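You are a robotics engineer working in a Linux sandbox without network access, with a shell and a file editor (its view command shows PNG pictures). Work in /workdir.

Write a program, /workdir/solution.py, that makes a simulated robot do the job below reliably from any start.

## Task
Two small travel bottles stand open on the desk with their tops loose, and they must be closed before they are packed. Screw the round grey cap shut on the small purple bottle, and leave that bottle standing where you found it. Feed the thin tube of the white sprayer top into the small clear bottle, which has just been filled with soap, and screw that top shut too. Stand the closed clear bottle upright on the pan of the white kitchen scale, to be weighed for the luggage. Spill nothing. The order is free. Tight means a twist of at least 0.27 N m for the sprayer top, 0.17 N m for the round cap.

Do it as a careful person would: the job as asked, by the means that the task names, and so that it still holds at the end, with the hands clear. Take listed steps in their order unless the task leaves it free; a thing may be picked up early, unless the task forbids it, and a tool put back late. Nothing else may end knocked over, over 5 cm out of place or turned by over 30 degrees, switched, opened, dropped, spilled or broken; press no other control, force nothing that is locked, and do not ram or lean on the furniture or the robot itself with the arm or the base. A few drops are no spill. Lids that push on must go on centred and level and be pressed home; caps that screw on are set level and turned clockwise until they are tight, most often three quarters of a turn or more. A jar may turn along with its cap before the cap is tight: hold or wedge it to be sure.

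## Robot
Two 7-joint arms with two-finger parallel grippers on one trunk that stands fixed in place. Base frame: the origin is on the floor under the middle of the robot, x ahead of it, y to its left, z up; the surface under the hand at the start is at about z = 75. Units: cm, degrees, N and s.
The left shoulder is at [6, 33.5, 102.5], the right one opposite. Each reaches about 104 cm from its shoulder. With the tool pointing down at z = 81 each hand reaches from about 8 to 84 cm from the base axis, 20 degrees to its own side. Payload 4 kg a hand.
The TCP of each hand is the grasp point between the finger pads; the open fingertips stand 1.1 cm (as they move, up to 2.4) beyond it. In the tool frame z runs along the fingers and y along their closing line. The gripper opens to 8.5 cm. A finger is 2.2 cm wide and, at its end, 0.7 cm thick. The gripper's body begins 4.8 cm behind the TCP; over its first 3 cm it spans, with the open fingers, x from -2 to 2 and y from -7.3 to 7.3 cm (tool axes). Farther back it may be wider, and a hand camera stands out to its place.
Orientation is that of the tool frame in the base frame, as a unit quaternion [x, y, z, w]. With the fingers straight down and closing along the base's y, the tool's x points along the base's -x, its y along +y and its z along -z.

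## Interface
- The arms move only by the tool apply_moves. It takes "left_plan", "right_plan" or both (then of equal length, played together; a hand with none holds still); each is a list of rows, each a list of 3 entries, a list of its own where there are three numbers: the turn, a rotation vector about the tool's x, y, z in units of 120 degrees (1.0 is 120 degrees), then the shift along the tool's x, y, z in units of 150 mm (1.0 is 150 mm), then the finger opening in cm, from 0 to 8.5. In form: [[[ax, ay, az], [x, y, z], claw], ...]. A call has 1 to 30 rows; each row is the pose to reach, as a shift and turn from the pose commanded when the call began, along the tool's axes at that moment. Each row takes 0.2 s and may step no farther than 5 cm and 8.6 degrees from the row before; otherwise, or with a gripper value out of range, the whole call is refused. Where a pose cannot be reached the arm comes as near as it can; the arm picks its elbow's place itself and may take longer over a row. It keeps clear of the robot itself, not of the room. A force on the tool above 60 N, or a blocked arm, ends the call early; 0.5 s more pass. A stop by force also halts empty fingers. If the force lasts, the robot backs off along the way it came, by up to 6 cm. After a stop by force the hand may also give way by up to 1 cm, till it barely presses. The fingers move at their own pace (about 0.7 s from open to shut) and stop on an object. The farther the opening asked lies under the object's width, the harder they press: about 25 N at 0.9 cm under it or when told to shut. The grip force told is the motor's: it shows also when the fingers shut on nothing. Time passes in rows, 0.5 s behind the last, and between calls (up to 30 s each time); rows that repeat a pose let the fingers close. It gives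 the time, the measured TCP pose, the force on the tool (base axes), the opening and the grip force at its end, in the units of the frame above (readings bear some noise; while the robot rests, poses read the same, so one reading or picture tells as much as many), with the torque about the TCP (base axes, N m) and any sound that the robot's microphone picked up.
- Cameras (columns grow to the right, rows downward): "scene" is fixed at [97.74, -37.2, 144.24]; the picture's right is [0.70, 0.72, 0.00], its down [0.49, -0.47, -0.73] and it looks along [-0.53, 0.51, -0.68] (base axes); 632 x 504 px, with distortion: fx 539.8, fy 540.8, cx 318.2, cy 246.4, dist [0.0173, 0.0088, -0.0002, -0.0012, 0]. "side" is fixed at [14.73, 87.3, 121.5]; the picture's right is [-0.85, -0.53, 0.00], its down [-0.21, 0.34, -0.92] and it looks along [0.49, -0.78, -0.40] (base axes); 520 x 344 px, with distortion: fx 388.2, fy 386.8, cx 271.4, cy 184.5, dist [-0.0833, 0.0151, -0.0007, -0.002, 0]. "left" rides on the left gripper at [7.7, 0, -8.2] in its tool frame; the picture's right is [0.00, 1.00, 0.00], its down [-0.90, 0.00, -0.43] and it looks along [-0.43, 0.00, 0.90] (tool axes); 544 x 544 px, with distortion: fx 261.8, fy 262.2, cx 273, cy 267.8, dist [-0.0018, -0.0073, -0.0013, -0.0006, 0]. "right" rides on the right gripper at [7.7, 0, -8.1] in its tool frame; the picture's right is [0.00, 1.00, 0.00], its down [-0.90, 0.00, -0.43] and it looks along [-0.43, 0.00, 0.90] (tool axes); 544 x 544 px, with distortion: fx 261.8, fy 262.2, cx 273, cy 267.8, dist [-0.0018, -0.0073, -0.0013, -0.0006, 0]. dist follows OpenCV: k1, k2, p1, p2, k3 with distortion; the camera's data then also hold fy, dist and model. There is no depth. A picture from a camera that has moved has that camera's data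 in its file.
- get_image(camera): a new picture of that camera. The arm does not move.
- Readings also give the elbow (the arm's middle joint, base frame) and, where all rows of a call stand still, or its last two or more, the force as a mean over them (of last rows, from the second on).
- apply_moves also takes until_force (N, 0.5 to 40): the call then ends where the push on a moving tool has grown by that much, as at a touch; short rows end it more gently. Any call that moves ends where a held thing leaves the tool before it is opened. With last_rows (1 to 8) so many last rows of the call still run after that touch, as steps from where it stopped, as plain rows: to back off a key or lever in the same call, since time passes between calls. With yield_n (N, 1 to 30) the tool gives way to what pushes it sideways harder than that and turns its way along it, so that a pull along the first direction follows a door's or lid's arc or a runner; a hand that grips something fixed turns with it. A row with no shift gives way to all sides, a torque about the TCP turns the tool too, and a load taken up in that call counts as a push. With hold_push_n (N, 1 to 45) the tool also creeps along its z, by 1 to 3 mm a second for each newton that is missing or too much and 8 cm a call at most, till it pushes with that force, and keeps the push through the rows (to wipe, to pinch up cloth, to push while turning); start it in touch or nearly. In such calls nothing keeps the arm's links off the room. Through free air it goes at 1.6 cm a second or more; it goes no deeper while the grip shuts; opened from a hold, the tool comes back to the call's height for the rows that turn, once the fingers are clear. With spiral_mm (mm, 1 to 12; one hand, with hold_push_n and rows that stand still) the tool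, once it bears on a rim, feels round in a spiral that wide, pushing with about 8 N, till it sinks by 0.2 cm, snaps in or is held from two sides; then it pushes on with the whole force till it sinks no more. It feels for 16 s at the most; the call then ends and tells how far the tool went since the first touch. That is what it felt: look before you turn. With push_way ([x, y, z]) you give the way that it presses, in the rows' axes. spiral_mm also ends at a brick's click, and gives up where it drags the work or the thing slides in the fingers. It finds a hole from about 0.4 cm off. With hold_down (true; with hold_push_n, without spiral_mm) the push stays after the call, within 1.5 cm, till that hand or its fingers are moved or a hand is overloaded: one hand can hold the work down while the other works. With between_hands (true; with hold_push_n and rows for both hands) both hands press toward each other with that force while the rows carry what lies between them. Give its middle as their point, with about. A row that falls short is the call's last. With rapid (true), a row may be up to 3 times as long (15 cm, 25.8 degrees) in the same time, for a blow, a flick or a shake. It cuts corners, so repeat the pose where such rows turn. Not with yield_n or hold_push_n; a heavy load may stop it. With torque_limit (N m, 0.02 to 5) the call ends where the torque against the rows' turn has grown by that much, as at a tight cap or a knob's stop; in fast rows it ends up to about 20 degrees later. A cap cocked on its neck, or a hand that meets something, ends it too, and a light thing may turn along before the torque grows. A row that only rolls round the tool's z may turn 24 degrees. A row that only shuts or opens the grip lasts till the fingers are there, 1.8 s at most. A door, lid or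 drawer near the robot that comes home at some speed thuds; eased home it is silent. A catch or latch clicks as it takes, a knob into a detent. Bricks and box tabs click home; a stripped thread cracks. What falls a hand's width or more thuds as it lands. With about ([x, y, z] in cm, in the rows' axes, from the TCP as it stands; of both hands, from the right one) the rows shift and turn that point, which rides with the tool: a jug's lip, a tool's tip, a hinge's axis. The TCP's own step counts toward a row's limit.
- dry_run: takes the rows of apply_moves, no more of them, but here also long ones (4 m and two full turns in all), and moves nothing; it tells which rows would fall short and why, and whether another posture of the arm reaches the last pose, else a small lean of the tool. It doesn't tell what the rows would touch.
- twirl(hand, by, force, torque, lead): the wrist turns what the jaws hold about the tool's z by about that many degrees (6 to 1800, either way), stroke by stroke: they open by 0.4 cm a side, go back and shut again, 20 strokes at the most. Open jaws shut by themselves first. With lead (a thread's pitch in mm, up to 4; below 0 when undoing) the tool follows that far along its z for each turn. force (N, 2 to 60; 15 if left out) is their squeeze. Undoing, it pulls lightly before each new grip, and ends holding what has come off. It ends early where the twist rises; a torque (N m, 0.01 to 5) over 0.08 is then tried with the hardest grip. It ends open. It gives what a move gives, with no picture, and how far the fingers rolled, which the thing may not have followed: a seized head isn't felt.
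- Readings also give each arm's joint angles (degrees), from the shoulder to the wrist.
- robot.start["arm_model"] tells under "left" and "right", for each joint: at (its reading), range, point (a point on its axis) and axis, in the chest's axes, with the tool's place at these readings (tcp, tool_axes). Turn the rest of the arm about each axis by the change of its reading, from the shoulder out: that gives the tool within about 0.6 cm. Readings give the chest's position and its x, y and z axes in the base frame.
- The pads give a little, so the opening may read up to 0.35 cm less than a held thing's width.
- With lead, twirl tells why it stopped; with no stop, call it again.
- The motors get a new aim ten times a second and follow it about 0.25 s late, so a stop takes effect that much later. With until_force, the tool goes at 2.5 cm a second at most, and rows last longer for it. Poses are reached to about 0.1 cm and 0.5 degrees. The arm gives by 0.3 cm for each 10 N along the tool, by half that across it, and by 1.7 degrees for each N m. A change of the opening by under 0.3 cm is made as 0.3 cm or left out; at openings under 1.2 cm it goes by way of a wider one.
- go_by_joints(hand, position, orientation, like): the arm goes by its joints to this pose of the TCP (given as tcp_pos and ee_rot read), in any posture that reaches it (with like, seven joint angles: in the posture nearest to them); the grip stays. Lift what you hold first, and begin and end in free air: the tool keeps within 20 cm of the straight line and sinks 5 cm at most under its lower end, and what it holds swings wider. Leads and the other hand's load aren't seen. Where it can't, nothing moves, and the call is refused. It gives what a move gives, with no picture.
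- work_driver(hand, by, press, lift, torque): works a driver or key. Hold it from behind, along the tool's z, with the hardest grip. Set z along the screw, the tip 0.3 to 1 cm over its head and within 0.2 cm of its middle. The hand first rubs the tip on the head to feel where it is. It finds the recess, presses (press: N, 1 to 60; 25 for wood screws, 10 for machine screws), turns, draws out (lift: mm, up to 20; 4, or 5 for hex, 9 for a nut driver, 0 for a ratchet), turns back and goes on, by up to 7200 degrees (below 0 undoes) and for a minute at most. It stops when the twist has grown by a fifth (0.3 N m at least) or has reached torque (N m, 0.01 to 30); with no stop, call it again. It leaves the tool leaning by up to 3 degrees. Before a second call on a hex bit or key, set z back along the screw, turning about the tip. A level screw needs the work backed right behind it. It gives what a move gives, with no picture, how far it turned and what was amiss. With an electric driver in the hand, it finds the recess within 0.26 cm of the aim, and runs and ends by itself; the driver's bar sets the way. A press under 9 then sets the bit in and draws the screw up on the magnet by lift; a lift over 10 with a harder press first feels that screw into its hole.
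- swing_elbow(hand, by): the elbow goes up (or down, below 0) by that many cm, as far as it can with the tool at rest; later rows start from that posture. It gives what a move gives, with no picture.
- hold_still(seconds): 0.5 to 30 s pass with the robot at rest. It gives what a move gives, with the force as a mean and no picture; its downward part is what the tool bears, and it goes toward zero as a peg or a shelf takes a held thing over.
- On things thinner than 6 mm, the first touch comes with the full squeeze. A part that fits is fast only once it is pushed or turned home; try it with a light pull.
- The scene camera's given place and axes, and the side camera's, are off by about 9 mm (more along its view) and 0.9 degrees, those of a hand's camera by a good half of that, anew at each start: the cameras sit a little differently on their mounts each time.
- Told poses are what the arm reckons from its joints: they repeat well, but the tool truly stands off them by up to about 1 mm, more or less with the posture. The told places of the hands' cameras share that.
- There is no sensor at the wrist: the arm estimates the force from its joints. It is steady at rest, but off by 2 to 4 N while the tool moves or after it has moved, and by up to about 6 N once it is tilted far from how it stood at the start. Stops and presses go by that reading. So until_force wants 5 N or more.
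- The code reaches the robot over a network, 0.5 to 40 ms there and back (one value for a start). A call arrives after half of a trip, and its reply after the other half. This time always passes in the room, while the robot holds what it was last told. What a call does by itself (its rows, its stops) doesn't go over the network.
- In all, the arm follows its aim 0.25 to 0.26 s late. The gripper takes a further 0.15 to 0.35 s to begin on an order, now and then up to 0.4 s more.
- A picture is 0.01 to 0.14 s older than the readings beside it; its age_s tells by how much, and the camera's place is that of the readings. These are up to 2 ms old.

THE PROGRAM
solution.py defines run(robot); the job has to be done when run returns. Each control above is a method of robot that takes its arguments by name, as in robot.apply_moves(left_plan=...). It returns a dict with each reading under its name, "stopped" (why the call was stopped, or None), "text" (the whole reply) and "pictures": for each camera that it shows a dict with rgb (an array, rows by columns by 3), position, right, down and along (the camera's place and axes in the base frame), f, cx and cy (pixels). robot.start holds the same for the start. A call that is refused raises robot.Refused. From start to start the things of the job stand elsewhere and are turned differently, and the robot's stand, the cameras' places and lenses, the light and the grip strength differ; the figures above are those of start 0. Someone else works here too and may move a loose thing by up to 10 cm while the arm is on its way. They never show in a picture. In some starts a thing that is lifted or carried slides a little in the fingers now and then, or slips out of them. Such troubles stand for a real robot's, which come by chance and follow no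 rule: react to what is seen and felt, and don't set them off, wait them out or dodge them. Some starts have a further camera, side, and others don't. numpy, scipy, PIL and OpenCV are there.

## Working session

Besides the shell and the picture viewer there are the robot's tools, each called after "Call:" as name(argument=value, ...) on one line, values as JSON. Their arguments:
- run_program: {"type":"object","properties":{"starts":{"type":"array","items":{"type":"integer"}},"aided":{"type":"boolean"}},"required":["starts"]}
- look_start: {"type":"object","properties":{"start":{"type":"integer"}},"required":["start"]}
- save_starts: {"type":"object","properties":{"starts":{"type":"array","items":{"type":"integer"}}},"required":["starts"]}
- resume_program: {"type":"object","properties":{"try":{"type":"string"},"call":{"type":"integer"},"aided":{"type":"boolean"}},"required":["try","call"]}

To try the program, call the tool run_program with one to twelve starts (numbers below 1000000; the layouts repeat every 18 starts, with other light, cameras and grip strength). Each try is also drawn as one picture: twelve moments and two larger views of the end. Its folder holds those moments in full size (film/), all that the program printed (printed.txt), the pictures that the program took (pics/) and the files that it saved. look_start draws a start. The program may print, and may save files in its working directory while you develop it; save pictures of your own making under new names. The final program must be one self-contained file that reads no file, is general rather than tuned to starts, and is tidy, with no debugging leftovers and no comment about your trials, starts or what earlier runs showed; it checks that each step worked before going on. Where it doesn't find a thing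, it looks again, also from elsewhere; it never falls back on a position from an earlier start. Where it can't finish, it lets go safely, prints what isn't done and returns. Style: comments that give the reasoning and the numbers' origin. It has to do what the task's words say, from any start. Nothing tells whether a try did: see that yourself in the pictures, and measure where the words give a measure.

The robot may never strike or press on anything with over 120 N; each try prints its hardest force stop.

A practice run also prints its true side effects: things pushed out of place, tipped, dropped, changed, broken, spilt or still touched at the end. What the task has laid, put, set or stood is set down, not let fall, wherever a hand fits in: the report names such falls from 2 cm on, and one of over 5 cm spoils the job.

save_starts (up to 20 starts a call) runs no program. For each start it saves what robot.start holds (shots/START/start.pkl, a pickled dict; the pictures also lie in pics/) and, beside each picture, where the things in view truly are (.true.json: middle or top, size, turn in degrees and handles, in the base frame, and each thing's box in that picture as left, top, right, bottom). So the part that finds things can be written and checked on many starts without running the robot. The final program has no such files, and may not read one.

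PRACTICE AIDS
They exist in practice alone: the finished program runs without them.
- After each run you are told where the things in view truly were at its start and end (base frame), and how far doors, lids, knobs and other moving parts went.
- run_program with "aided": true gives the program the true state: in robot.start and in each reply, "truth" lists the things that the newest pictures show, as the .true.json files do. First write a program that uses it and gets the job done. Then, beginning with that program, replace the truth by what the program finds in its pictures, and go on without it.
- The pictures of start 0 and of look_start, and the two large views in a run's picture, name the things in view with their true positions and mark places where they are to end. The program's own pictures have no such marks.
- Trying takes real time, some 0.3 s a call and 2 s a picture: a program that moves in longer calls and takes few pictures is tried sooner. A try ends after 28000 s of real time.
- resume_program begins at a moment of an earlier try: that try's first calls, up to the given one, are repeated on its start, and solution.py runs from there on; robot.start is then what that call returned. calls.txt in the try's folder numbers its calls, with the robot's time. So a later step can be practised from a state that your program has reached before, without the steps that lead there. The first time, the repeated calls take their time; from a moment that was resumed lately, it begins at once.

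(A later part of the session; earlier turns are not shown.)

```bash
cd /workdir; cat src/p3_see.py src/stub_eyes.py src/dev_tail.py src/p5_job.py
```

```text
# ------------------------------------------------------------------------------------------------
# Seeing
# ------------------------------------------------------------------------------------------------

def lattice(*axes):
    return np.stack(np.meshgrid(*axes, indexing="ij"), -1).reshape(-1, len(axes))


def pad_outline(opening):
    """The edges of the finger pads that the hand's own camera sees, in the tool frame."""
    half, tip = opening / 2, fingertip(opening)
    return np.vstack([edge for s in (1, -1) for edge in (
        line((0.6, s * (half + 0.12), tip - 0.5), (0.6, s * (half + 0.55), tip - 0.5), 5, -s * 0.5),
        line((-0.5, s * half, tip), (0.5, s * half, tip), 5),
        line((-1.1, s * half, tip - 3.4), (-1.1, s * half, tip - 0.7), 8),
        line((1.1, s * (half + 0.65), tip - 1.1), (1.1, s * (half + 0.65), tip - 0.5), 3),
        line((-1.1, s * (half + 0.1), tip - 3.75), (-1.1, s * (half + 0.4), tip - 3.75), 2))])


def tinted(views, thing, poses):
    return sum(weight * evidence(views, points, poses, tint) for points, tint, weight in thing.spots)


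class Eyes:
    def __init__(self, link, scale):
        self.link, self.scale = link, scale
        self.cameras = {}       # for each hand: how far its camera sits off its told place, and its white

    def shoot(self, hand):
        view = View(self.link.robot.get_image(camera=hand.side)["pictures"][hand.side], hand.pose, hand.opening)
        if hand.side in self.cameras:
            view.settle(*self.cameras[hand.side])
        return view

    def calibrate(self, hand, views):
        """The cameras sit about 0.5 off their told places; the hand's own pads show by how much."""
        if hand.side in self.cameras or not views:
            return
        mount = np.zeros(3)
        for reach, count, sigma in ((1.7, 23, 2.0), (0.3, 11, 1.0), (0.08, 9, 1.0)):
            mounts = mount + lattice(*[np.linspace(-reach, reach, count)] * 3)
            fits = sum(view.match(pad_outline(view.opening), Pose(view.tool.p - mounts @ view.tool.R.T,
                                                                  view.tool.R[None]), sigma)[0].mean(1) for view in views)
            mount = mounts[fits.argmax()]
        colours = np.log(np.vstack([view.rgb[::4, ::4].reshape(-1, 3) for view in views]).astype(np.float32) + 8)
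        colours = colours[np.ptp(colours, axis=1) < 0.35]
        white = np.median(colours[colours[:, 1] >= np.percentile(colours[:, 1], 70)], axis=0)
        self.cameras[hand.side] = (mount, white)
        for view in views:
            view.settle(mount, white)

    # ---- things at rest

    def resting(self, thing, rows):
        return thing.resting(rows, None if thing is self.scale else self.scale)

    def score(self, thing, views, rows, sigma, every=1):
        """How well the views together show the thing at each of the rows (x, y, yaw)."""
        poses = self.resting(thing, rows)
        return evidence(views, thing.outline[::every], poses, sigma) + tinted(views, thing, poses)

    def verdict(self, thing, views, row):
        """The same for one row, where each view may be off by 0.3: the cameras are not known better."""
        slack = np.linspace(-0.3, 0.3, 7)
        poses, total, count = self.resting(thing, row + lattice(slack, slack, [0])), 0.0, 0.0
        for view in views:
            fit, weight = (part.sum(1) for part in view.match(thing.outline, poses, 1.0))
            total, count = total + fit.max(), count + weight[fit.argmax()]
        return total / max(count, len(thing.outline) * 0.75) + tinted(views, thing, self.resting(thing, row[None]))[0]

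    def refine(self, thing, views, rows):
        """From rows that a search in steps of 0.5 gave to the best rows near them."""
        rows = rows[distinct(rows, self.score(thing, views, rows, 2.2, 2), 0.8, 40 if len(rows) > 5000 else 5)]
        spread = np.array([0.5, 0.5, 0.5 * thing.yaw_per_cm])
        rows, _ = climb(lambda rows: self.score(thing, views, rows, 1.8), rows, spread, 3)
        return climb(lambda rows: self.score(thing, views, rows, 1.0), rows, spread / 3, 4, 30)

    def nearby(self, thing, views):
        """The best row within about 1.5 of where the thing is thought to be."""
        steps = np.linspace(-1.5, 1.5, 9)
        rows = thing.row(thing.pose) + lattice(steps, steps, np.unique(steps * 0.6 * thing.yaw_per_cm))
        rows, scores = self.refine(thing, views, rows)
        return rows[scores.argmax()]
NAMES={'purple bottle':'cooling lotion bottle','clear bottle':'travel spray bottle','round cap':'round cap'}
def true_pose(T,thing):
    if thing.name=='sprayer top':
        a=unit(T['sprayer button']['axis']); return np.array(T['clear sprayer hood']['centre'])+1.9*a,a
    if thing.name=='kitchen scale': return np.array(T['kitchen scale pan']['top'])-[1.8,0,1.8],np.array([0.,0,1])
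    t=T[NAMES[thing.name]]; h={'round cap':1.55,'purple bottle':3.75,'clear bottle':3.9}[thing.name]
    return np.array(t['centre'])-[0,0,h],UP
class Eyes:
    def __init__(s,link,scale): s.link=link; s.scale=scale
    def shoot(s,hand): s.link.robot.get_image(camera=hand.side)
    def calibrate(s,hand,views): pass
    def get(s,thing):
        p,a=true_pose(TRUTH,thing)
        if thing.name=='kitchen scale': return Pose(p*[1,1,0]+DESK*UP,np.eye(3))
        P=thing.resting(np.array([[p[0],p[1],azimuth_of(a) if thing.name=='sprayer top' else 0]]),s.scale); return Pose(P.p[0],P.R[0])
    def find(s,things,views):
        for t in things: t.pose=s.get(t)
        return True
    def confirm(s,thing,views):
        p=s.get(thing)
        if np.linalg.norm(p.p-thing.place)>1.5: raise Setback(thing.name+' is not where it was')
        thing.pose=p
    def sight_stood(s,hand):
        s.shoot(hand); hand.held.pose=s.get(hand.held); hand.in_hand=seen_from(hand.pose,hand.held.pose)
    def sight_held(s,hand,holder=None):
        s.shoot(hand)
        if holder: s.shoot(holder)
        p,a=true_pose(TRUTH,hand.held); gp=(p-hand.pose.p)@hand.pose.R; ga=a@hand.pose.R; old=hand.in_hand
        note('sight',hand.held.name,'moved',(gp-old.p).round(2),'tilt',TRUTH[NAMES.get(hand.held.name,'sprayer top')]['tilt'])
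        R=old.R
        if hand.held.name=='sprayer top' and np.linalg.norm(ga-R[:,2])>0.03: R=turn(np.degrees(np.cross(R[:,2],ga)))@R
        hand.in_hand=Pose(gp if np.linalg.norm(gp-old.p)>0.2 else old.p,R)
    def check_top(s,bottle,holder,hand): s.shoot(holder); s.shoot(hand)

# ---- development wrapper
import builtins, pickle, time, traceback
TRUTH={}; TAG=['']; META=[]
def note(*a):
    with open("log.txt","a") as f: builtins.print(*a,file=f)
def print(*a):
    note('##',*a); builtins.print(*a)
def tagof():
    import sys
    f=sys._getframe(2); names=[]
    while f and len(names)<4:
        n=f.f_code.co_name
        if n not in('shoot','<listcomp>','call'): names.append(n)
        f=f.f_back
    return ' '.join(names[:2])
def dbg(job,holder,bottle):
    if not AIDED[0]: return ''
    job.link.robot._r and job.link.robot.take(job.link.robot._r.get_image(camera=holder.side)); META.append(None)
    A,B=(TRUTH[n] for n in (("round cap","cooling lotion bottle") if bottle is job.purple else ("sprayer top","travel spray bottle")))
    return 'rel %.0f bot %.0f tilt %d z %.1f'%(wrap(A["yaw"]-B["yaw"]),B["yaw"],B["tilt"],A["centre"][2])
AIDED=[False]
class Spy:
    def state(s):
        j=s.job
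        return dict(poses={t.name:t.pose and tuple(t.pose) for t in j.things},capped={b.name:b.capped for b in(j.purple,j.clear)},held={h.side:h.held and (h.held.name,tuple(h.in_hand)) for h in j.hands})
    def __init__(s,robot): s._r=robot; s.start=robot.start; s.Refused=robot.Refused; s.last=robot.start; s.n=0; s.seen={}; s.take(robot.start); s.job=None
    def take(s,r):
        for t in r.get('truth') or []: TRUTH[t['name']]=t
    def __getattr__(s,name):
        f=getattr(s._r,name)
        def call(**kw):
            try: r=f(**kw)
            except s.Refused as e:
                note('REFUSED',str(e)[:60],*[np.round(v) for k,v in kw.items() if k in('position','like')]); raise
            s.n+=1
            if name=='get_image':
                s.take(r)
                p=r['pictures'][kw['camera']]
                META.append(dict(n=s.n,cam=kw['camera'],tag=tagof(),pic={k:v for k,v in p.items() if k!='rgb'},truth=dict(TRUTH),state=s.state(),read={k:v for k,v in s.last.items() if k not in('pictures','text','truth')}))
                if r.get('truth') and s.job: s.watch({t['name'] for t in r['truth']})
                return r
            s.last=r
            hs=[h for h in('left','right') if h+'_plan' in kw or kw.get('hand')==h]
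            ex=' '.join(x for x in r['text'].split('\n') if not x.startswith(('left','right','chest','t:')))[:160]
            note('%d t%.0f'%(s.n,r['t']),name[:2],*['%s n%d p%s q%s o%.2f/%.0f F%s'%(h[0],len(kw.get(h+'_plan',[])),np.round(r[h+'_tcp_pos'],1),np.round(r[h+'_joint angles']).astype(int),r[h+'_opening'],r[h+'_finger_force'],np.round(r[h+'_wrist_force']).astype(int)) for h in hs],r['stopped'] or '',ex)
            return r
        return call
    def watch(s,names):
        j=s.job
        for th,n in((j.purple,'cooling lotion bottle'),(j.clear,'travel spray bottle'),(j.cap,'round cap'),(j.sprayer,'clear sprayer hood'),(j.scale,'kitchen scale pan')):
            t=TRUTH.get(n)
            if not t or n not in names: continue
            p=np.array(t.get('centre') or t.get('top')); h=next((h for h in j.hands if h.held is th),None)
            key=(h.side if h else None)
            if h: p=(p-h.pose.p)@h.pose.R
            old=s.seen.get(n)
            if old and old[0]==key and np.linalg.norm(old[1]-p)<0.35: continue
            if old and old[0]==key: note('   WATCH',n,'in',key,old[1].round(2),'->',p.round(2),'tilt',t.get('tilt'),'yaw',t.get('yaw'))
            s.seen[n]=(key,p)
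def run(robot):
    AIDED[0]=bool(robot.start.get('truth')); spy=Spy(robot); job=Job(spy); spy.job=job; t0=time.time()
    try: job.run()
    except Exception: print(traceback.format_exc()[-900:])
    note('END real %.0f cpu %.0f'%(time.time()-t0,time.process_time()))
    pickle.dump(META,open('meta.pkl','wb'))
# ------------------------------------------------------------------------------------------------
# The job
# ------------------------------------------------------------------------------------------------

ANY_TURN = (0, -25, 25, -50, 50, -75, 75)      # of a carried bottle about its own axis
ATTEMPTS = 6            # for each stage
PITCH = 2.5             # mm a turn, of both threads
# Places to look at, for the left hand; the right one takes their mirror images. A picture takes in
# 50 by 30 of the desk, so each place within the arms' reach shows in four or more.
LOOKS = [(46, 26), (63, 26), (80, 24), (80, -6), (63, -6), (46, -6)]
MORE_LOOKS = [(38, 8), (38, 40), (55, 42), (72, 40), (88, 8), (72, 8), (55, 8)]


class Job:
    def __init__(self, robot):
        self.link = Link(robot)
        self.hands = [Hand(self.link, side) for side in ("left", "right")]
        self.cap, self.sprayer, self.scale = Cap(), Sprayer(), Scale()
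        self.purple, self.clear = purple_bottle(self.cap), clear_bottle(self.sprayer)
        self.things = [self.scale, self.purple, self.clear, self.sprayer, self.cap]
        self.planner = Planner(self.hands, self.things, self.scale)
        self.eyes = Eyes(self.link, self.scale)
        self.purple_home = None     # where the purple bottle belongs, once it has been moved

    # ---- getting about

    def boxes(self, hand):
        boxes = hand_boxes(hand.opening)
        if hand.held is self.sprayer:
            tube = (hand.in_hand.p + np.outer(np.linspace(0, Sprayer.TUBE, 5), hand.in_hand.R[:, 2])) * [1, 0, 1]
            boxes = np.vstack([boxes, np.stack([tube - [0.6, 0, 0.6], tube + 0.6], 1)])
        return boxes

    def travel(self, hand, plan):
        other = self.planner.other(hand)
        if not other.way_out:
            try:
                self.park(other)
            except Setback:         # this hand may be what hems it in
                self.park(hand)
                self.park(other)
        hand.travel(plan.route[0], plan.first, self.boxes(hand), self.planner.room(arm=other))

    def park(self, hand):
        """Take an idle hand to its own side, out of the other's way."""
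        rest = Pose(np.array([44.0, 1.4 * hand.chain.shoulder[1], DESK + 22]), aim(0, 70))
        if np.linalg.norm(hand.pose.p - rest.p) > 3:
            posture = min(hand.chain.postures(stacked([rest]))[0, :2], key=lambda q: abs(q[4]) + abs(q[6]))
            hand.travel(rest, posture, self.boxes(hand), self.planner.room(arm=self.planner.other(hand)))

    def descend(self, hand, goal, **options):
        hand.way_out.append(hand.pose)
        hand.move(goal, **options)

    def withdraw(self, hand):
        way, hand.way_out = hand.way_out[::-1], []
        if way:
            hand.move(*way)

    def touch_down(self, hand, goal):
        """Lower the hand to goal or till it bears on something; gives how far it stayed above."""
        for _ in range(3):
            free = hand.read("wrist_force")[2]
            if not hand.play(hand.rows(between(hand.pose, goal, 0.2, 2)[:30]), until_force=8):
                break
            # The force reads up to 4 N off while the arm moves, so a stop is checked at rest.
            if hand.pose.p[2] - goal.p[2] < 0.45 or hand.read("wrist_force")[2] - free > 5:
                break
        return hand.pose.p[2] - goal.p[2]

    # ---- looking

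    def look(self, hand, place):
        """A list with a view of the place from above, or an empty one if this hand cannot get there."""
        room = self.planner.room(arm=self.planner.other(hand)) if self.planner.other(hand).way_out else Room([])
        plans = hand.choose(look_routes(place), self.boxes(hand), room, [0.0, 0.5, 0.5] * 3)
        if plans:
            self.travel(hand, plans[0])
        return [self.eyes.shoot(hand)] if plans else []

    def survey(self):
        """Find all things afresh; if one is missing, look again from other places."""
        seated = [bottle.top for bottle in (self.purple, self.clear) if bottle.capped]
        sought = [thing for thing in self.things if thing not in seated]
        views = []
        for places in (LOOKS, MORE_LOOKS):
            for hand, side in zip(self.hands, (1, -1)):
                if hand.asked < WIDE:
                    hand.grip(WIDE)
                own = [view for x, y in places for view in self.look(hand, np.array([x, side * y, DESK]))]
                self.eyes.calibrate(hand, own)
                views += own
            if self.eyes.find(sought, views):
                return

    def need(self, *things):
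        for thing in things:
            if thing.pose is None:
                raise Unfinished(f"the {thing.name} is nowhere to be seen")

    # ---- taking and carrying

    def grasp(self, hand, thing, plan):
        """Go down the plan's route, looking before each leg, and shut the fingers on the thing."""
        planned = thing.pose
        hand.grip(thing.OPEN)
        self.travel(hand, plan)
        views = []
        for leg, goal in enumerate(plan.route[1:] + plan.route[-1:]):
            views.append(self.eyes.shoot(hand))
            self.eyes.confirm(thing, views)
            goal = carried(thing.pose, seen_from(planned, goal))
            if leg < len(plan.route) - 1:
                self.descend(hand, goal, step=2.0)
            elif np.linalg.norm(goal.p - hand.pose.p) > 0.1:
                hand.move(goal)
        if not thing.WIDTHS[0] < hand.grip(0) < thing.WIDTHS[1]:
            hand.grip(thing.OPEN)
            raise Setback(f"the fingers did not shut on the {thing.name}")
        p, R = seen_from(hand.pose, thing.pose)
        # The pads have centred it and turned it into their plane.
        R = turn(np.degrees(np.cross(R[:, 2], unit(R[:, 2] * [1, 0, 1])))) @ R
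        hand.held, hand.in_hand, hand.taken_by = thing, Pose(p * [1, 0, 1], R), plan
        self.planner.on_desk.append(thing.place)

    def hold(self, hand, bottle, plan):
        self.grasp(hand, bottle, plan)
        self.eyes.sight_stood(hand)

    def let_go(self, hand):
        wider = Bottle.OPEN if isinstance(hand.held, Bottle) else min(hand.opening + 1.6, WIDE)
        hand.held = None
        hand.grip(wider)
        self.withdraw(hand)

    def carry(self, hand, bottle, plan, goal):
        _, *way, down, back, up = plan.route
        hand.way_out = [lifted(hand.pose, self.boxes(hand))]
        hand.move(way[0], step=0.7)
        for pose in way[1:]:
            hand.way_out = []
            hand.move(pose, step=1.6, angle=5)
        if goal[2] > DESK + 1:
            self.eyes.confirm(self.scale, [self.eyes.shoot(hand)])
        self.eyes.sight_held(hand)
        down = placing(hand.in_hand, goal, UP, down.R)
        hand.move(Pose(np.append(down.p[:2], max(hand.pose.p[2], down.p[2] + 0.6)), down.R))
        if self.touch_down(hand, shifted(down, -0.3 * UP)) > 0.9:
            raise Setback(f"something is under the {bottle.name}")
        bottle.pose = Pose(goal, np.eye(3))
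        hand.way_out = [up, back]
        self.let_go(hand)
        self.eyes.confirm(bottle, [self.eyes.shoot(hand)])

    def carry_on(self, hand, bottle, goal, turns, high=False):
        """Carry the held bottle to goal and stand it there, if this grasp allows."""
        other = self.planner.other(hand)
        self.park(other)
        plans = self.planner.carries(hand, bottle, hand.pose, hand.joints, goal, turns,
                                     self.planner.room(arm=other), high)
        if plans:
            self.carry(hand, bottle, plans[0], goal)
        return bool(plans)

    def remove(self, bottle, goals, turns):
        """Take the bottle to the first of the goals that can be got to."""
        for high in (False, True):
            for goal in goals:
                found = self.planner.removal(bottle, goal, turns, high)
                if found:
                    hand, plan = found
                    self.hold(hand, bottle, plan)
                    if not self.carry_on(hand, bottle, goal, turns, high):
                        hand.barred.append(plan.first)
                        raise Setback(f"no way for the {bottle.name}")
                    return
        raise Unfinished(f"no hand can move the {bottle.name}")

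    # ---- closing a bottle

    def close(self, bottle):
        """Close the bottle where it stands if both hands get at it there, else at a free spot."""
        self.need(*[bottle] if bottle.capped else [bottle, bottle.top])
        for _ in range(3):
            station = self.planner.station(bottle, bottle.place)
            if station:
                break
            self.make_room(bottle)
        else:
            raise Setback(f"no room to close the {bottle.name}")
        holder, worker = station.holder, station.worker
        self.hold(holder, bottle, station.hold)
        if not bottle.capped:
            (self.set_cap if bottle is self.purple else self.feed_sprayer)(worker, holder, bottle)
        self.screw(worker, holder, bottle)
        self.park(worker)
        return holder

    def make_room(self, bottle):
        """Take the bottle to where both hands get at it; if the top is the trouble, lay that elsewhere."""
        spots = self.planner.work_spots(bottle)
        if spots or bottle.capped:
            if bottle is self.purple and self.purple_home is None:
                self.purple_home = bottle.place
            self.remove(bottle, spots, (0,) if bottle is self.purple else ANY_TURN)
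            return
        hand, take, lay, pose = self.planner.relay(bottle)
        self.pick(hand, bottle.top, take)
        hand.taken_by, bottle.top.pose = lay, pose
        self.put_down(hand)
        self.let_go(hand)
        self.eyes.confirm(bottle.top, [self.eyes.shoot(hand)])

    def pick(self, hand, top, plan):
        self.grasp(hand, top, plan)
        hand.way_out[1:] = [shifted(hand.pose, 3.0 * UP)]
        self.withdraw(hand)

    def screw_plan(self, hand, holder, bottle):
        plans = self.planner.screws(hand, bottle.place, azimuth_of(holder.pose.R[:, 2]),
                                    self.planner.room(skip=[bottle.top]), self.planner.room(arm=holder))
        if not plans:
            raise Setback(f"no way to the top of the {bottle.name}")
        return plans[0]

    def lower_top(self, hand, holder, bottle, R, gaps):
        """Bring the held top down by those gaps over its seat, aiming anew with both cameras at each."""
        def over(gap):
            return placing(hand.in_hand, bottle.place + bottle.top.seat.p + gap * UP, bottle.top.seat.R[:, 2], R)

        self.eyes.sight_held(hand)
        for gap in gaps:
            self.descend(hand, over(gap), step=1.0)
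            self.eyes.sight_held(hand, holder)
            if np.linalg.norm(over(gap).p - hand.pose.p) > 0.1:
                hand.move(over(gap))
        short = self.touch_down(hand, over(-0.3 if bottle is self.purple else 0.0))
        note("short", short)
        if short > 0.7:
            raise Setback(f"the {bottle.top.name} does not go on")
        bottle.capped, bottle.top.pose, hand.held = True, None, None

    def set_cap(self, hand, holder, bottle):
        screw = self.screw_plan(hand, holder, bottle)
        picks = self.planner.picks(hand, self.cap, self.planner.room(arm=holder))
        if not picks:
            raise Setback("no way to take the round cap")
        self.pick(hand, self.cap, picks[0])
        self.travel(hand, screw)
        self.lower_top(hand, holder, bottle, screw.route[0].R, (3.0, 1.4))      # the neck stands 0.85 over the seat
        hand.way_out = [shifted(hand.pose, 7.5 * UP)]

    def feed_sprayer(self, hand, holder, bottle):
        room = self.planner.room(skip=[self.sprayer], arm=holder)
        for pick in self.planner.picks(hand, self.sprayer, self.planner.room(arm=holder)):
            feeds = self.planner.feeds(hand, seen_from(pick.route[-1], self.sprayer.pose), bottle.place,
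                                       azimuth_of(holder.pose.R[:, 2]), room)
            if feeds:
                break
        else:
            raise Setback("no way to feed the tube in")
        self.pick(hand, self.sprayer, pick)
        self.travel(hand, feeds[0])
        entry = bottle.mouth + Sprayer.TUBE - Sprayer.seat.p[2]         # the tube's tip is level with the mouth
        self.lower_top(hand, holder, bottle, feeds[0].route[0].R, (entry + 1.8, entry + 0.6, 3.5, 1.3))
        hand.way_out = way_off(hand.pose)[::-1]
        hand.grip(hand.opening + 1.1)
        self.withdraw(hand)

    def screw(self, hand, holder, bottle):
        """Turn the top stroke by stroke till the twist has stopped the wrist several times in a row."""
        top = bottle.top
        if not hand.way_out:
            plan = self.screw_plan(hand, holder, bottle)
            hand.grip(Cap.OPEN)
            self.travel(hand, plan)
            self.eyes.check_top(bottle, holder, hand)
            self.descend(hand, Pose(bottle.place + 12.5 * UP, plan.route[0].R))
            hand.asked = 2 * top.radius + 1.2
            # The fingertips go to the collar's lower rim, or to CAP_GRIP over the cap's.
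            tips = top.seat.p[2] + (CAP_GRIP - 0.3 if top is self.cap else -0.7)
            hand.move(Pose(bottle.place + (tips + fingertip(2 * top.radius)) * UP, plan.route[0].R), step=1.0)
            hand.way_out = [shifted(hand.pose, 7.5 * UP)]
        first, turned, firm = hand.pose, 0.0, 0
        while firm < top.PULLS:
            if turned > 900:        # the threads take one turn and one and a half
                raise Setback(f"the {top.name} does not get tight")
            reply = self.link.call("twirl", hand=hand.side, by=STROKE, force=15, torque=top.TWIST, lead=PITCH)
            hand.asked = hand.opening
            turned += max(reply["fingers rolled"], 10)
            firm = 0 if not reply["stopped"] else firm + 1 if reply["fingers rolled"] < 25 else 1
            note("stroke", turned, reply["fingers rolled"], reply["stopped"], dbg(self, holder, bottle))
            back = turn_between(hand.pose.R, first.R)[2]
            if abs(back) > 20:
                hand.roll(back)
        self.withdraw(hand)
        self.eyes.check_top(bottle, holder, hand)
        bottle.tight = True

    # ---- the stages

    def close_purple(self):
        if not self.purple.tight:
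            self.let_go(self.close(self.purple))
        if self.purple_home is not None:
            self.need(self.purple)
            self.remove(self.purple, [self.purple_home], (0,))
            self.purple_home = None

    def close_clear(self):
        self.close(self.clear)

    def weigh(self):
        if not self.clear.tight:
            raise Unfinished("it is not closed")
        self.need(self.clear, self.scale)
        holder = next((hand for hand in self.hands if hand.held is self.clear), None)
        if holder and self.carry_on(holder, self.clear, self.scale.pan, ANY_TURN):
            return
        if holder:
            self.let_go(holder)
        if np.linalg.norm(self.clear.place - self.scale.pan) > 3:
            self.remove(self.clear, [self.scale.pan], ANY_TURN)

    def put_down(self, hand):
        """Set down what the hand still holds: a bottle where it is, a top where it came from."""
        if isinstance(hand.held, Bottle):
            foot = carried(hand.pose, hand.in_hand).p
            height = foot[2] - floor_under(foot, self.scale, hand.held.radius)
            if height > 0.2:
                self.touch_down(hand, shifted(hand.pose, -(height + 0.3) * UP))
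            back = shifted(hand.pose, -4.0 * hand.pose.R[:, 2] + 2.5 * UP)
            hand.way_out = hand.way_out or [lifted(back, hand_boxes(Bottle.OPEN)), back]
        else:
            self.withdraw(hand)
            self.travel(hand, hand.taken_by)
            self.descend(hand, shifted(hand.taken_by.route[-1], 2.0 * UP))
            self.touch_down(hand, hand.taken_by.route[-1])

    def release(self):
        """Empty both hands and lift them clear, the one that works on a top first."""
        for hand in sorted(self.hands, key=lambda hand: isinstance(hand.held, Bottle)):
            for _ in range(3):
                try:
                    if hand.held and hand.opening > 1.2:
                        self.put_down(hand)
                    if hand.held or hand.way_out:
                        self.let_go(hand)
                    if lifted(hand.pose, self.boxes(hand)).p[2] > hand.pose.p[2] + 1.5:
                        hand.move(lifted(hand.pose, self.boxes(hand)))
                    break
                except Setback as trouble:
                    print("While letting go:", trouble)

    def run(self):
        stages = ((self.close_purple, "closing the purple bottle where it was found"),
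                  (self.close_clear, "closing the clear bottle"),
                  (self.weigh, "standing the clear bottle on the scale"))
        surveyed, undone = False, []
        for stage, goal in stages:
            for _ in range(ATTEMPTS):
                try:
                    if not surveyed:
                        self.survey()
                    surveyed, reason = True, None
                    stage()
                    break
                except (Setback, Unfinished) as trouble:
                    print(f"Trouble in {goal}: {trouble}")
                    surveyed, reason = False, str(trouble)
                    self.release()
                    if isinstance(trouble, Unfinished):
                        break
            if reason:
                undone.append(f"{goal} ({reason})")
        self.release()
        for text in undone:
            print("Not done:", text)


def run(robot):
    Job(robot).run()
```

```bash
cd /workdir; cat src/p4_plan.py; cat dev/rp.py dev/data.py dev/g2.py
```

```text
# ------------------------------------------------------------------------------------------------
# Planning: which hand does what, and from which side
# ------------------------------------------------------------------------------------------------

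STROKE = 80.0           # of the wrist; a longer one would swing the knuckles into the holder's camera
CAP_GRIP = 1.3          # fingertips this far above the cap's rim stay clear of the holder's fingers

Station = namedtuple("Station", "cost holder worker hold")


def lifted(pose, boxes):
    """The pose raised till the whole hand is at SAFE_HEIGHT."""
    lowest = (box_points(boxes, 2) @ pose.R.T + pose.p)[:, 2].min()
    return shifted(pose, max(0.0, DESK + SAFE_HEIGHT - lowest) * UP)


def side_route(place, azimuth, pitch, height):
    """Down to a grasp on a bottle's side, with the bottle 1 cm beyond the TCP, mid pad."""
    R = aim(azimuth, pitch)
    grasp = Pose(place + height * UP - R[:, 2], R)
    return [lifted(shifted(grasp, -5.0 * R[:, 2]), hand_boxes(Bottle.OPEN)),
            shifted(grasp, -4.0 * R[:, 2] + 2.5 * UP), grasp]


def cap_route(pose, azimuth):
    grasp = Pose(pose.p + (CAP_GRIP + fingertip(2 * Cap.radius)) * UP, aim(azimuth, 90))
    return [shifted(grasp, SAFE_HEIGHT * UP), shifted(grasp, 4.0 * UP), grasp]


def sprayer_route(pose, way, lean, by_hood):
    """Down to the collar, or to the hood where the collar is hemmed in.

    The hand leans by lean toward the hood; with way 1 its camera is over the tube, with -1 opposite.
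    """
    level = unit(pose.R[:, 2] * [1, 1, 0])
    R, a = aim(azimuth_of(way * level), 90 - way * lean), np.radians(lean)
    # The pads' rear corner stops 0.25 over the desk. Their front corner goes so far that they
    # cover the collar, or stays just behind it.
    front = pose.p + level * (-1.05 if by_hood else 0.95 + lean / 100)
    front[2] = pose.p[2] - Sprayer.rest.p[2] + 0.25 + 2.2 * np.sin(a)
    grasp = Pose(front - R @ [way * 1.1, 0, fingertip(2 * Sprayer.radius)], R)
    back = lean / 9
    return [shifted(grasp, -back * R[:, 2] + (SAFE_HEIGHT - back * np.cos(a)) * UP),
            shifted(grasp, -3.0 * R[:, 2] + 1.5 * UP), grasp]


def pick_routes(top, pose, anyhow):
    """Routes to a top that lies at that pose, each with its cost."""
    if isinstance(top, Cap):
        return [(cap_route(pose, azimuth), 0.0) for azimuth in range(-180, 180, 30)]
    if anyhow:
        return [(sprayer_route(pose, way, lean, by_hood), 2.0 * by_hood + lean / 15)
                for by_hood in (False, True) for way in (1, -1) for lean in (5, 20, 35, 45)]
    # A lean of about 45 degrees leaves the hand a good slope both here and over the bottle.
    # The hood is only pushed on, so it is no handle for setting the top on.
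    return [(sprayer_route(pose, 1, lean, False), cost) for lean, cost in ((45, 0.0), (37, 0.6))]


def placing(in_hand, place, axis, R):
    """The tool pose, with axes as near to R as can be, that has a held thing at place and along axis."""
    now = R @ in_hand.R[:, 2]
    hinge = np.cross(now, axis)
    R = turn(unit(hinge + 1e-12) * np.degrees(np.arctan2(np.linalg.norm(hinge), now @ axis))) @ R
    return Pose(place - R @ in_hand.p, R)


def feed_route(in_hand, place, azimuth):
    """With the tube down from over the bottle to the seat, and away along the fingers' own line.

    The hand has tipped over for this, so its camera is underneath and sees the tube and the mouth.
    """
    tube = in_hand.R[:, 2]
    R = aim(azimuth + 180, np.degrees(np.arctan2(tube[2], -tube[0])))
    seat = placing(in_hand, place + Sprayer.seat.p, -UP, R)
    return [shifted(seat, (SAFE_HEIGHT + Sprayer.TUBE) * UP - Sprayer.seat.p), seat, *way_off(seat)]


def way_off(seat):
    away = shifted(seat, -3.5 * seat.R[:, 2] + 1.0 * UP)
    return [shifted(seat, 1.0 * UP), away, lifted(away, hand_boxes(4.0))]


def screw_route(place, holder_azimuth):
    """From above down to the top and through one stroke, with the camera away from the holder."""
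    first, last = (aim(holder_azimuth + s * STROKE / 2, 90) for s in (1, -1))
    return [Pose(place + 17.0 * UP, first), Pose(place + 9.3 * UP, first),
            Pose(place + 9.3 * UP, last), Pose(place + 17.0 * UP, last)]


def look_routes(place):
    """Poses that have the place 26 below the camera and 20 degrees up its picture, clear of the fingers."""
    routes = []
    for pitch in (60, 72, 85):
        for azimuth in (0, -30, 30):
            R = aim(azimuth, pitch)
            camera = place + 26.0 * (UP - heading(azimuth) / np.tan(np.radians(pitch + 5.5)))
            routes.append([Pose(camera - R @ [7.7, 0, -8.15], R)] * 2)
    return routes


class Planner:
    def __init__(self, hands, things, scale):
        self.hands, self.things, self.scale = hands, things, scale
        self.on_desk = []           # places where things have stood: the desk lies between them

    def other(self, hand):
        return self.hands[1 - self.hands.index(hand)]

    def room(self, skip=(), arm=None):
        """The known things but those in skip and those in a hand, and with arm that arm as it stands."""
        held = [hand.held for hand in self.hands]
        known = [t for t in self.things if t.place is not None and t not in skip and t not in held]
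        room = Room(np.vstack([np.zeros((0, 3))] + [t.points() for t in known]),
                    scale=self.scale if self.scale in known else None)
        return room if arm is None else room.with_arm(arm.chain, arm.joints, arm.opening)

    def inside(self, place):
        """How far a place lies inside the part of the desk that is known."""
        known = self.on_desk + [t.place for t in self.things if t.place is not None]
        if self.scale.place is not None:
            known = known + list((self.scale.points() + self.scale.place) / 2)      # it may overhang
        hull = cv2.convexHull(np.array(known, np.float32)[:, :2].copy())
        return cv2.pointPolygonTest(hull, (float(place[0]), float(place[1])), True)

    def picks(self, hand, top, room, anyhow=False):
        """Ways to take the top so that it can be set on its bottle, or with anyhow in whatever way."""
        routes, costs = zip(*pick_routes(top, top.pose, anyhow))
        return hand.choose(routes, hand_boxes(top.OPEN), room, costs)

    def feeds(self, hand, in_hand, place, holder_azimuth, room):
        """Ways to feed the tube in; at right angles to the holder the two cameras tell the most."""
        angles = [sign * angle for sign in (1, -1) for angle in (90, 105, 120, 135, 150)]
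        routes = [feed_route(in_hand, place, holder_azimuth + angle) for angle in angles]
        return hand.choose(routes, hand_boxes(3.6), room, [(abs(a) - 90) / 60 for a in angles], margin=0.45)

    def station(self, bottle, place, good_enough=3.0):
        """The easiest way to close the bottle at that place, or None."""
        top, others = bottle.top, self.room(skip=[bottle])
        room = Room(np.vstack([others.points, bottle.hull + place]), scale=others.scale)
        emptied = self.room(skip=[bottle, top])
        # (pitch, height): the flatter the holder, the more room above; the plug under it needs 1.2.
        grips = [(22, 3.1, 0.0)] + ([] if isinstance(top, Sprayer) else [(20, 4.7, 2.0)])
        kinds = [(azimuth, *grip) for azimuth in range(-110, 111, 10) for grip in grips]
        routes = [side_route(place, *kind[:3]) for kind in kinds]
        best = None
        for holder in self.hands:
            worker = self.other(holder)
            upright = [screw_route(place, azimuth) for azimuth in (-60, 60)]
            if not worker.choose(upright, hand_boxes(4.2), Room([])):
                continue
            if not bottle.capped and not self.picks(worker, top, room):
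                continue
            for hold in holder.choose(routes, hand_boxes(Bottle.OPEN), room, [k[3] for k in kinds]):
                if best and (hold.cost >= best.cost or best.cost < good_enough):
                    break
                arm = (holder.chain, hold.last, 2 * bottle.radius)
                cost = hold.cost + self.work(worker, bottle, place, kinds[hold.index][0],
                                             room.with_arm(*arm), emptied, emptied.with_arm(*arm))
                if cost < (best.cost if best else np.inf):
                    best = Station(cost, holder, worker, hold)
        return best

    def screws(self, hand, place, holder_azimuth, emptied, beside_holder):
        # How the two hands lie to each other is fixed and leaves room; only the arms need checking.
        room = Room(emptied.points, beside_holder.balls, emptied.scale)
        return hand.choose([screw_route(place, holder_azimuth)], hand_boxes(4.2), room)

    def work(self, hand, bottle, place, holder_azimuth, room, emptied, beside_holder):
        """What the second hand's part costs with the holder in place."""
        screws = self.screws(hand, place, holder_azimuth, emptied, beside_holder)
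        top = bottle.top
        if not screws or bottle.capped:
            return screws[0].cost if screws else np.inf
        for pick in self.picks(hand, top, room):
            if not isinstance(top, Sprayer):
                return screws[0].cost + pick.cost
            feeds = self.feeds(hand, seen_from(pick.route[-1], top.pose), place, holder_azimuth, beside_holder)
            if feeds:
                return screws[0].cost + pick.cost + feeds[0].cost
        return np.inf

    def free_spots(self, thing, xs):
        """Places on the known desk with room round them, each with a cost: the way there and the crowding."""
        points = self.room(skip=[thing]).points
        for spot in (np.array([x, y, DESK]) for x in xs for y in range(-32, 33, 4)):
            free = np.linalg.norm(points[:, :2] - spot[:2], axis=1).min()
            if free > 5.5 and self.inside(spot) > -1.0 and floor_under(spot, self.scale, 4.0) == DESK:
                yield spot, np.linalg.norm(spot - thing.place) / 15 - min(free, 12) / 4

    def work_spots(self, bottle):
        """Free places where the bottle can be closed, the best first; both arms reach (56, 0) best."""
        spots = [(cost + np.linalg.norm(spot[:2] - [56, 0]) / 12, *spot)
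                 for spot, cost in self.free_spots(bottle, range(44, 72, 4))
                 if np.linalg.norm(spot - bottle.place) > 2]
        found = []
        for cost, *spot in sorted(spots)[:24]:
            station = self.station(bottle, np.array(spot), good_enough=5.0)
            if station:
                found.append((station.cost + cost, *spot))
            if len(found) >= 3:
                break
        return [np.array(spot) for _, *spot in sorted(found)]

    def relay(self, bottle):
        """For a top that lies awkwardly: a hand, its plans to take it and to lay it down, and its pose there."""
        top = bottle.top
        was, room, emptied = top.pose, self.room(), self.room(skip=[top])
        yaws = range(-60, 61, 20) if isinstance(top, Sprayer) else (0,)
        spots = [(spot, yaw, cost) for spot, cost in self.free_spots(top, range(56, 77, 4)) for yaw in yaws]
        poses = [top.lying(np.append(spot[:2], yaw), None) for spot, yaw, _ in spots]
        takes = [(hand, take) for hand in self.hands for take in self.picks(hand, top, room, anyhow=True)[:3]]
        routes = [pick_routes(top, pose, False)[6 * isinstance(top, Cap)][0] for pose in poses]
        handy = [plan for hand in self.hands
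                 for plan in hand.choose(routes, hand_boxes(top.OPEN), emptied, [cost for *_, cost in spots])]
        for plan in sorted(handy, key=lambda plan: plan.cost)[:12]:
            pose = poses[plan.index]
            for hand, take in sorted(takes, key=lambda pair: pair[1].cost):
                route = [carried(pose, seen_from(was, step)) for step in take.route]
                lays = hand.choose([route], hand_boxes(top.OPEN), emptied)
                if lays:
                    top.pose = pose
                    helps = self.station(bottle, bottle.place) or self.work_spots(bottle)
                    top.pose = was
                    if helps:
                        return hand, take, lays[0], pose
                    break
        raise Unfinished(f"no two hands get at the {bottle.name} and its top")

    def carries(self, hand, bottle, grasp, posture, goal, turns, room, high=False):
        """Ways to carry the bottle upright to goal: low, so that it stays standing if it slips."""
        start, points = bottle.place, room.points
        aside = np.cross(UP, unit(goal - start + 1e-6))
        on_scale = max(start[2], goal[2]) > DESK + 1
        heights = [2.8] if on_scale else [1.0, 2.8]
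        for height in [SAFE_HEIGHT] if high else heights + [4.2]:
            routes, costs = [], []
            for part, offset in [(0.5, 0)] + [(t, s * d) for d in (6, 12, 19) for s in (1, -1) for t in (0.25, 0.5, 0.75)]:
                corners = np.array([start, start + part * (goal - start) + offset * aside, goal])
                corners[:, 2] = DESK + height
                line = np.vstack([np.linspace(a, b, 25) for a, b in zip(corners, corners[1:])])
                tall = points[points[:, 2] > DESK + height - 0.8]
                gaps = np.linalg.norm(line[:, None, :2] - tall[:, :2], axis=2).min(1, initial=99) - bottle.radius
                if gaps.min() < min(1.5, gaps[0] - 0.1, gaps[-1] - 0.1) or self.inside(corners[1]) < -3:
                    continue
                for by in turns:
                    poses = [Pose(at + turn(t * by * UP) @ (grasp.p - start), turn(t * by * UP) @ grasp.R)
                             for at, t in zip([*corners, goal], (0, part, 1, 1))]
                    back = shifted(poses[-1], -4.0 * poses[-1].R[:, 2] + 2.5 * UP)
                    routes.append([grasp, *poses, back, lifted(back, hand_boxes(Bottle.OPEN))])
                    costs.append(abs(offset) / 10 + abs(by) / 90 + height / 3)
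                if len(routes) >= 5 * len(turns):
                    break
            plans = hand.choose(routes, hand_boxes(Bottle.OPEN), room, costs, start=posture)
            if plans:
                return plans
        return []

    def removal(self, bottle, goal, turns, high):
        """The hand and the grasp that take the bottle to goal most easily, or None."""
        kinds = [(azimuth, pitch, cost) for azimuth in range(-75, 76, 15)
                 for pitch, cost in ((40, 0.0), (30, 0.3), (50, 0.5), (22, 1.0))]
        routes = [side_route(bottle.place, azimuth, pitch, 4.0) for azimuth, pitch, _ in kinds]
        # The clutter stands at the back of the desk, so a grasp from the front is the safest.
        costs = [cost + (azimuth / 60) ** 2 for azimuth, _, cost in kinds]
        room, emptied = self.room(), self.room(skip=[bottle])
        grasps = [(plan.cost, i, plan.index, plan) for i, hand in enumerate(self.hands)
                  for plan in hand.choose(routes, hand_boxes(Bottle.OPEN), room, costs)[:8]]
        best = None
        for cost, i, _, plan in sorted(grasps):
            if best and cost + 1.5 > best[0]:
                break
            carries = self.carries(self.hands[i], bottle, plan.route[-1], plan.last, goal, turns, emptied, high)
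            if carries and (not best or cost + carries[0].cost < best[0]):
                best = (cost + carries[0].cost, self.hands[i], plan)
        return best and best[1:]


import sys; sys.path.insert(0,'/workdir/dev')
from data import *; from mont import mont
import time
for f in ('p0_head','p1_arm','p3a_core','p2_things'): exec(open(f'/workdir/src/{f}.py').read())
exec(open('/workdir/src/stub_eyes.py').read().split('class Eyes')[0])
exec(open('/workdir/src/p3_see.py').read())
_s=open('/workdir/dev/see.py').read(); exec(_s[_s.index('def mview'):_s.index('CAL=')])
def note(*a): pass
class N:
    def __init__(s,n): s.name=n; s.side=n
class World:
    def __init__(s,run,pred=lambda m:True):
        s.cap,s.sprayer,s.scale=Cap(),Sprayer(),Scale(); s.purple,s.clear=purple_bottle(s.cap),clear_bottle(s.sprayer)
        s.things=[s.scale,s.purple,s.clear,s.sprayer,s.cap]; s.by={t.name:t for t in s.things}
        s.eyes=Eyes(None,s.scale); s.run=run
        f=f'/tmp/cal_{run}.pkl'
        if os.path.exists(f): s.eyes.cameras=pickle.load(open(f,'rb'))
        else:
            M=load(run,lambda m:m['i']<12 and 'survey' in m['tag'])
            for c in('left','right'): s.eyes.calibrate(N(c),[mview(m) for m in M if m['cam']==c])
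            pickle.dump(s.eyes.cameras,open(f,'wb'))
        s.views=[]
        for m in load(run,pred):
            v=mview(m); v.settle(*s.eyes.cameras[m['cam']]); v.i=m['i']; v.tag=m['tag']; s.views.append(v)
    def restore(s,v):
        st=v.m['state']
        for t in s.things: p=st['poses'][t.name]; t.pose=p and Pose(*p)
        for b in(s.purple,s.clear): b.capped=st['capped'][b.name]
    def true_row(s,v,t):
        p,a=true_pose(v.m['truth'],t)
        if t is s.scale: return t.row(Pose(p,np.eye(3)))
        return np.r_[p[:2],azimuth_of(a) if t is s.sprayer else 0]
def tpose(w,v,t):
    p,a=true_pose(v.m['truth'],t); x=unit(np.cross([0.3,1,0],a)); return Pose(p,np.column_stack([x,np.cross(a,x),a]))
import pickle,glob,os,cv2,numpy as np
def load(run,pred=lambda m:True):
    M=pickle.load(open(f'/workdir/runs/{run}/meta.pkl','rb'))
    P=[p for p in sorted(glob.glob(f'/workdir/runs/{run}/pics/*.png'),key=lambda p:int(os.path.basename(p).split('_')[0])) if not os.path.basename(p).startswith('000_')]
    assert len(P)==len(M),(run,len(P),len(M))
    out=[]
    for i,(m,p) in enumerate(zip(M,P)):
        if m is None: continue
        m['i']=i; m['file']=p
        if pred(m):
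            m['pic']['rgb']=cv2.imread(p)[:,:,::-1].copy(); out.append(m)
    return out
RUNS=['014_start0']+['015_start%d'%s for s in (2,3,4,5,9,11,12,14,15,16)]
NEW=['018_start18','018_start32']+['019_start%d'%s for s in range(19,31)]
exec(open('/workdir/dev/rp.py').read())
import collections
R=collections.defaultdict(list); rng=np.random.default_rng(1)
for run in NEW[int(sys.argv[1])::2]:
    w=World(run,lambda m:m['tag'].startswith(('grasp','carry ','make_room'))); group=[]
    for v in w.views:
        w.restore(v)
        if v.tag.startswith('grasp'):
            if not group or group[-1].i!=v.i-1 or len(group)==3: group=[]
            group.append(v); vs=group
            c=[w.purple,w.clear] if 'hold' in v.tag else [w.cap,w.sprayer]
            ray=v.tool.p
            t=min([t for t in c if t.pose is not None],key=lambda t:np.linalg.norm(np.cross(t.place-v.tool.p,v.tool.R[:,2]))+np.linalg.norm((t.place-v.tool.p)[:2]))
            key=(t.name+('+' if getattr(t,'capped',0) else ''),len(group))
        else:
            vs=[v]; held=v.m['state']['held'][v.m['cam']]
            t=w.sprayer if v.tag.startswith('make') else w.scale if held else w.clear
            key=(t.name+('+' if getattr(t,'capped',0) else ''),0)
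        tr=w.true_row(v,t); sc=None if t is w.scale else w.scale
        t.pose=t.lying(tr+rng.uniform(-1,1,3)*[.7,.7,.4*t.yaw_per_cm],sc)
        row=w.eyes.nearby(t,vs); e=row-tr; ver=w.eyes.verdict(t,[v],row)
        F=[]
        for k in range(2):
            t.pose=t.lying(tr+np.r_[heading(rng.uniform(0,360))[:2]*rng.uniform(3.5,7),0],sc)
            r2=w.eyes.nearby(t,vs); F.append(w.eyes.verdict(t,[v],r2) if np.linalg.norm((r2-tr)[:2])>1 else 0)
        fw=unit(v.tool.R[:,2][:2]+v.tool.R[:,0][:2]); R[key].append((e[:2]@fw,e[0]*-fw[1]+e[1]*fw[0],wrap(e[2]),ver,max(F),run,v.i))
pickle.dump(dict(R),open(f'/tmp/g2_{sys.argv[1]}.pkl','wb'))
```

Call:
resume_program(try="019_start28", call=65, aided=true)

```text
start 28: the program ran to its end; ended at 194 s after 83 calls; force stops 0; side effects: cooling is still touched; cooling/cap is still touched; picture: runs/020_start28/film.png
truly, at the start (base frame, cm): cooling lotion bottle middle [58.1, -31.5, 78.7], turned 142.0 degrees; travel spray bottle middle [78.5, -7.6, 78.9], turned 138.0 degrees; kitchen scale pan top [59.8, 10.8, 76.8], turned -90.0 degrees; kitchen scale tare button middle [49.4, 5.3, 76.9], slid to -0.0 (shut 0.0, open 0.2); kitchen scale middle [58.0, 10.8, 75.9], turned -90.0 degrees; sprayer top middle [69.1, -3.3, 76.6], turned -24.0 degrees; round cap middle [52.0, -12.0, 76.5], turned -90.0 degrees; sprayer button middle [66.5, -7.2, 76.1], slid to -0.0 (shut 0.0, open 0.4); clear sprayer hood middle [66.5, -7.1, 76.1], turned -24.0 degrees; right desk drawer middle [59.0, -5.3, 64.9], slid to 0.0 (shut 0.0, open 35.0); crumpled tissue middle [82.2, 26.9, 75.7], its own corners [[75.5, 28.2, 76.0], [80.8, 20.4, 75.8], [88.8, 24.9, 75.6], [85.3, 33.6, 75.5]], 74% lying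 open
truly, at the end (base frame, cm): cooling lotion bottle middle [58.3, -31.5, 78.8], turned 147.0 degrees; travel spray bottle middle [78.5, -7.6, 78.9], turned 138.0 degrees; kitchen scale pan top [59.8, 10.8, 76.8], turned -90.0 degrees; round cap middle [58.0, -32.2, 84.7], turned -170.0 degrees; clear sprayer hood middle [66.5, -7.1, 76.1], turned -24.0 degrees; sprayer button middle [66.5, -7.2, 76.1], slid to -0.0 (shut 0.0, open 0.4); sprayer top middle [69.1, -3.3, 76.6], turned -24.0 degrees; hand soap bottle collar middle [93.4, -24.3, 83.6], turned -132.0 degrees; hand soap pump middle [92.6, -23.6, 93.7], slid to -0.0 (shut 0.0, open 1.3); hand soap bottle middle [93.4, -24.3, 82.8], turned -132.0 degrees; kitchen scale tare button middle [49.4, 5.3, 76.9], slid to -0.0 (shut 0.0, open 0.2); saline bottle middle [92.6, -11.5, 78.7], turned -90.0 degrees; pointed cap middle [92.6, -11.5, 84.1], turned -90.0 degrees; kitchen scale middle [58.0, 10.8, 75.9], turned -90.0 degrees
truly, parts that move: kitchen scale tare button slides from 0 (shut) to 2 (open) mm: -0 at the start, -0 to -0 on the way, -0 at the end; sprayer button slides from 0 (shut) to 4 (open) mm: -0 at the start, -0 to -0 on the way, -0 at the end; right desk drawer slides from 0 (shut) to 350 (open) mm: 0 at the start, 0 to 0 on the way, 0 at the end; laptop lid turns from 0 (shut) to 135 (open) degrees: -0 at the start, -0 to -0 on the way, -0 at the end; hand soap pump slides from 0 (shut) to 13 (open) mm: -0 at the start, -0 to -0 on the way, -0 at the end
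0.2  | 0.28 F[-1  1  3] | 0.30 F[-1 -1  9] | 0.29 F[0 2 8] | 0.30 F[-1  1  3] [58.1, -31.9, 84.6] 0
0.3  | 0.29 F[-2  0  8] | 0.04 F[1 0 2] | 1.17 F[-1  0  4] | 0.01 F[0 1 4] [58.1, -31.9, 84.6] 1
0.4  | 0.31 F[-3  0  8] | 1.16 F[0 0 3] | 1.16 F[0 0 3] | 0.00 F[0 1 3] [58.0, -32.0, 84.6] 1
0.5  | 0.19 F[0 0 3] | 1.03 F[0 0 2] | 1.08 F[ 0 -1  2] | 1.06 F[ 0 -1  3] [58.0, -32.0, 84.7] 1
0.65  | 0.04 F[0 1 2] | 1.06 F[0 0 1] | 1.08 F[0 0 3] | 1.04 F[ 0 -1  3] [58.0, -32.2, 84.7] 2
```

```bash
cd /workdir; sed -n 120,146p runs/019_start28/calls.txt | cut -c1-150
```

```text
120 202.9 s get_image
121 204.4 s apply_moves
122 204.4 s get_image
123 205.5 s apply_moves
124 205.5 s get_image
125 207.4 s apply_moves
126 209.1 s apply_moves
127 213.9 s go_by_joints
128 218.6 s go_by_joints
129 218.6 s get_image
130 219.9 s apply_moves
131 219.9 s get_image
132 219.9 s get_image
133 220.9 s apply_moves
134 220.9 s get_image
135 220.9 s get_image
136 222.2 s apply_moves
137 222.2 s get_image
138 222.3 s get_image
139 223.0 s apply_moves
140 224.1 s apply_moves
141 224.1 s get_image
142 224.1 s get_image
143 226.2 s apply_moves
144 227.3 s apply_moves
145 228.8 s apply_moves
146 230.0 s apply_moves
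```

Call:
resume_program(try="019_start28", call=142, aided=true)

```text
start 28: the program ran to its end; ended at 349 s after 102 calls; force stops 0; side effects: travel is still touched; travel/cap is still touched; picture: runs/021_start28/film.png
truly, at the start (base frame, cm): cooling lotion bottle middle [58.1, -31.5, 78.7], turned 142.0 degrees; travel spray bottle middle [78.5, -7.6, 78.9], turned 138.0 degrees; kitchen scale pan top [59.8, 10.8, 76.8], turned -90.0 degrees; kitchen scale tare button middle [49.4, 5.3, 76.9], slid to -0.0 (shut 0.0, open 0.2); kitchen scale middle [58.0, 10.8, 75.9], turned -90.0 degrees; sprayer top middle [69.1, -3.3, 76.6], turned -24.0 degrees; round cap middle [52.0, -12.0, 76.5], turned -90.0 degrees; sprayer button middle [66.5, -7.2, 76.1], slid to -0.0 (shut 0.0, open 0.4); clear sprayer hood middle [66.5, -7.1, 76.1], turned -24.0 degrees; right desk drawer middle [59.0, -5.3, 64.9], slid to 0.0 (shut 0.0, open 35.0); crumpled tissue middle [82.2, 26.9, 75.7], its own corners [[75.5, 28.2, 76.0], [80.8, 20.4, 75.8], [88.8, 24.9, 75.6], [85.3, 33.6, 75.5]], 74% lying open
truly, at the end (base frame, cm): cooling lotion bottle middle [58.0, -31.4, 78.7], turned 138.0 degrees; travel spray bottle middle [52.0, -12.6, 78.9], turned 138.0 degrees; kitchen scale pan top [59.8, 10.8, 76.8], turned -90.0 degrees; sprayer button middle [52.0, -12.9, 86.1], slid to -0.0 (shut 0.0, open 0.4); clear sprayer hood middle [52.0, -12.9, 85.9], turned 156.0 degrees; sprayer top middle [52.2, -12.9, 81.4], turned 156.0 degrees; round cap middle [58.0, -31.4, 82.9], turned -175.0 degrees; kitchen scale tare button middle [49.4, 5.3, 76.9], slid to -0.0 (shut 0.0, open 0.2); kitchen scale middle [58.0, 10.8, 75.9], turned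 -90.0 degrees; pointed cap middle [92.6, -11.5, 84.1], turned -90.0 degrees; saline bottle middle [92.6, -11.5, 78.7], turned -90.0 degrees; hand soap pump middle [92.6, -23.6, 93.7], slid to -0.0 (shut 0.0, open 1.3); hand soap bottle collar middle [93.4, -24.3, 83.6], turned -132.0 degrees; hand soap bottle middle [93.4, -24.3, 82.8], turned -132.0 degrees
truly, parts that move: kitchen scale tare button slides from 0 (shut) to 2 (open) mm: -0 at the start, -0 to -0 on the way, -0 at the end; sprayer button slides from 0 (shut) to 4 (open) mm: -0 at the start, -0 to -0 on the way, -0 at the end; right desk drawer slides from 0 (shut) to 350 (open) mm: 0 at the start, 0 to 0 on the way, 0 at the end; hand soap pump slides from 0 (shut) to 13 (open) mm: -0 at the start, -0 to -0 on the way, -0 at the end
0.2  | 0.53 F[0 1 3] | 0.49 F[-1  0  1] | -0.00 F[1 2 2] | 0.56 F[0 1 2] [52.2, -12.4, 81.5] 1
0.3  | 0.56 F[-2  2  4] | 0.56 F[-1  1  3] | 0.53 F[-1  2  4] | 0.55 F[0 2 3] [52.2, -12.5, 81.4] 1
0.4  | 0.54 F[-1  2  3] | 0.57 F[0 0 4] | 0.54 F[1 0 3] | 0.51 F[-3  3 11] [52.1, -12.7, 80.8] 1
0.5  | 0.59 F[-2  3  3] | 0.55 F[0 0 2] | 0.55 F[1 0 3] | 0.57 F[-1  2  4] [52.1, -12.7, 81.4] 1
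0.65  | 0.59 F[-2  1  3] | 0.56 F[0 1 3] | 0.56 F[0 0 3] | 0.57 F[-1  3  3] [52.2, -12.9, 81.4] 2
```

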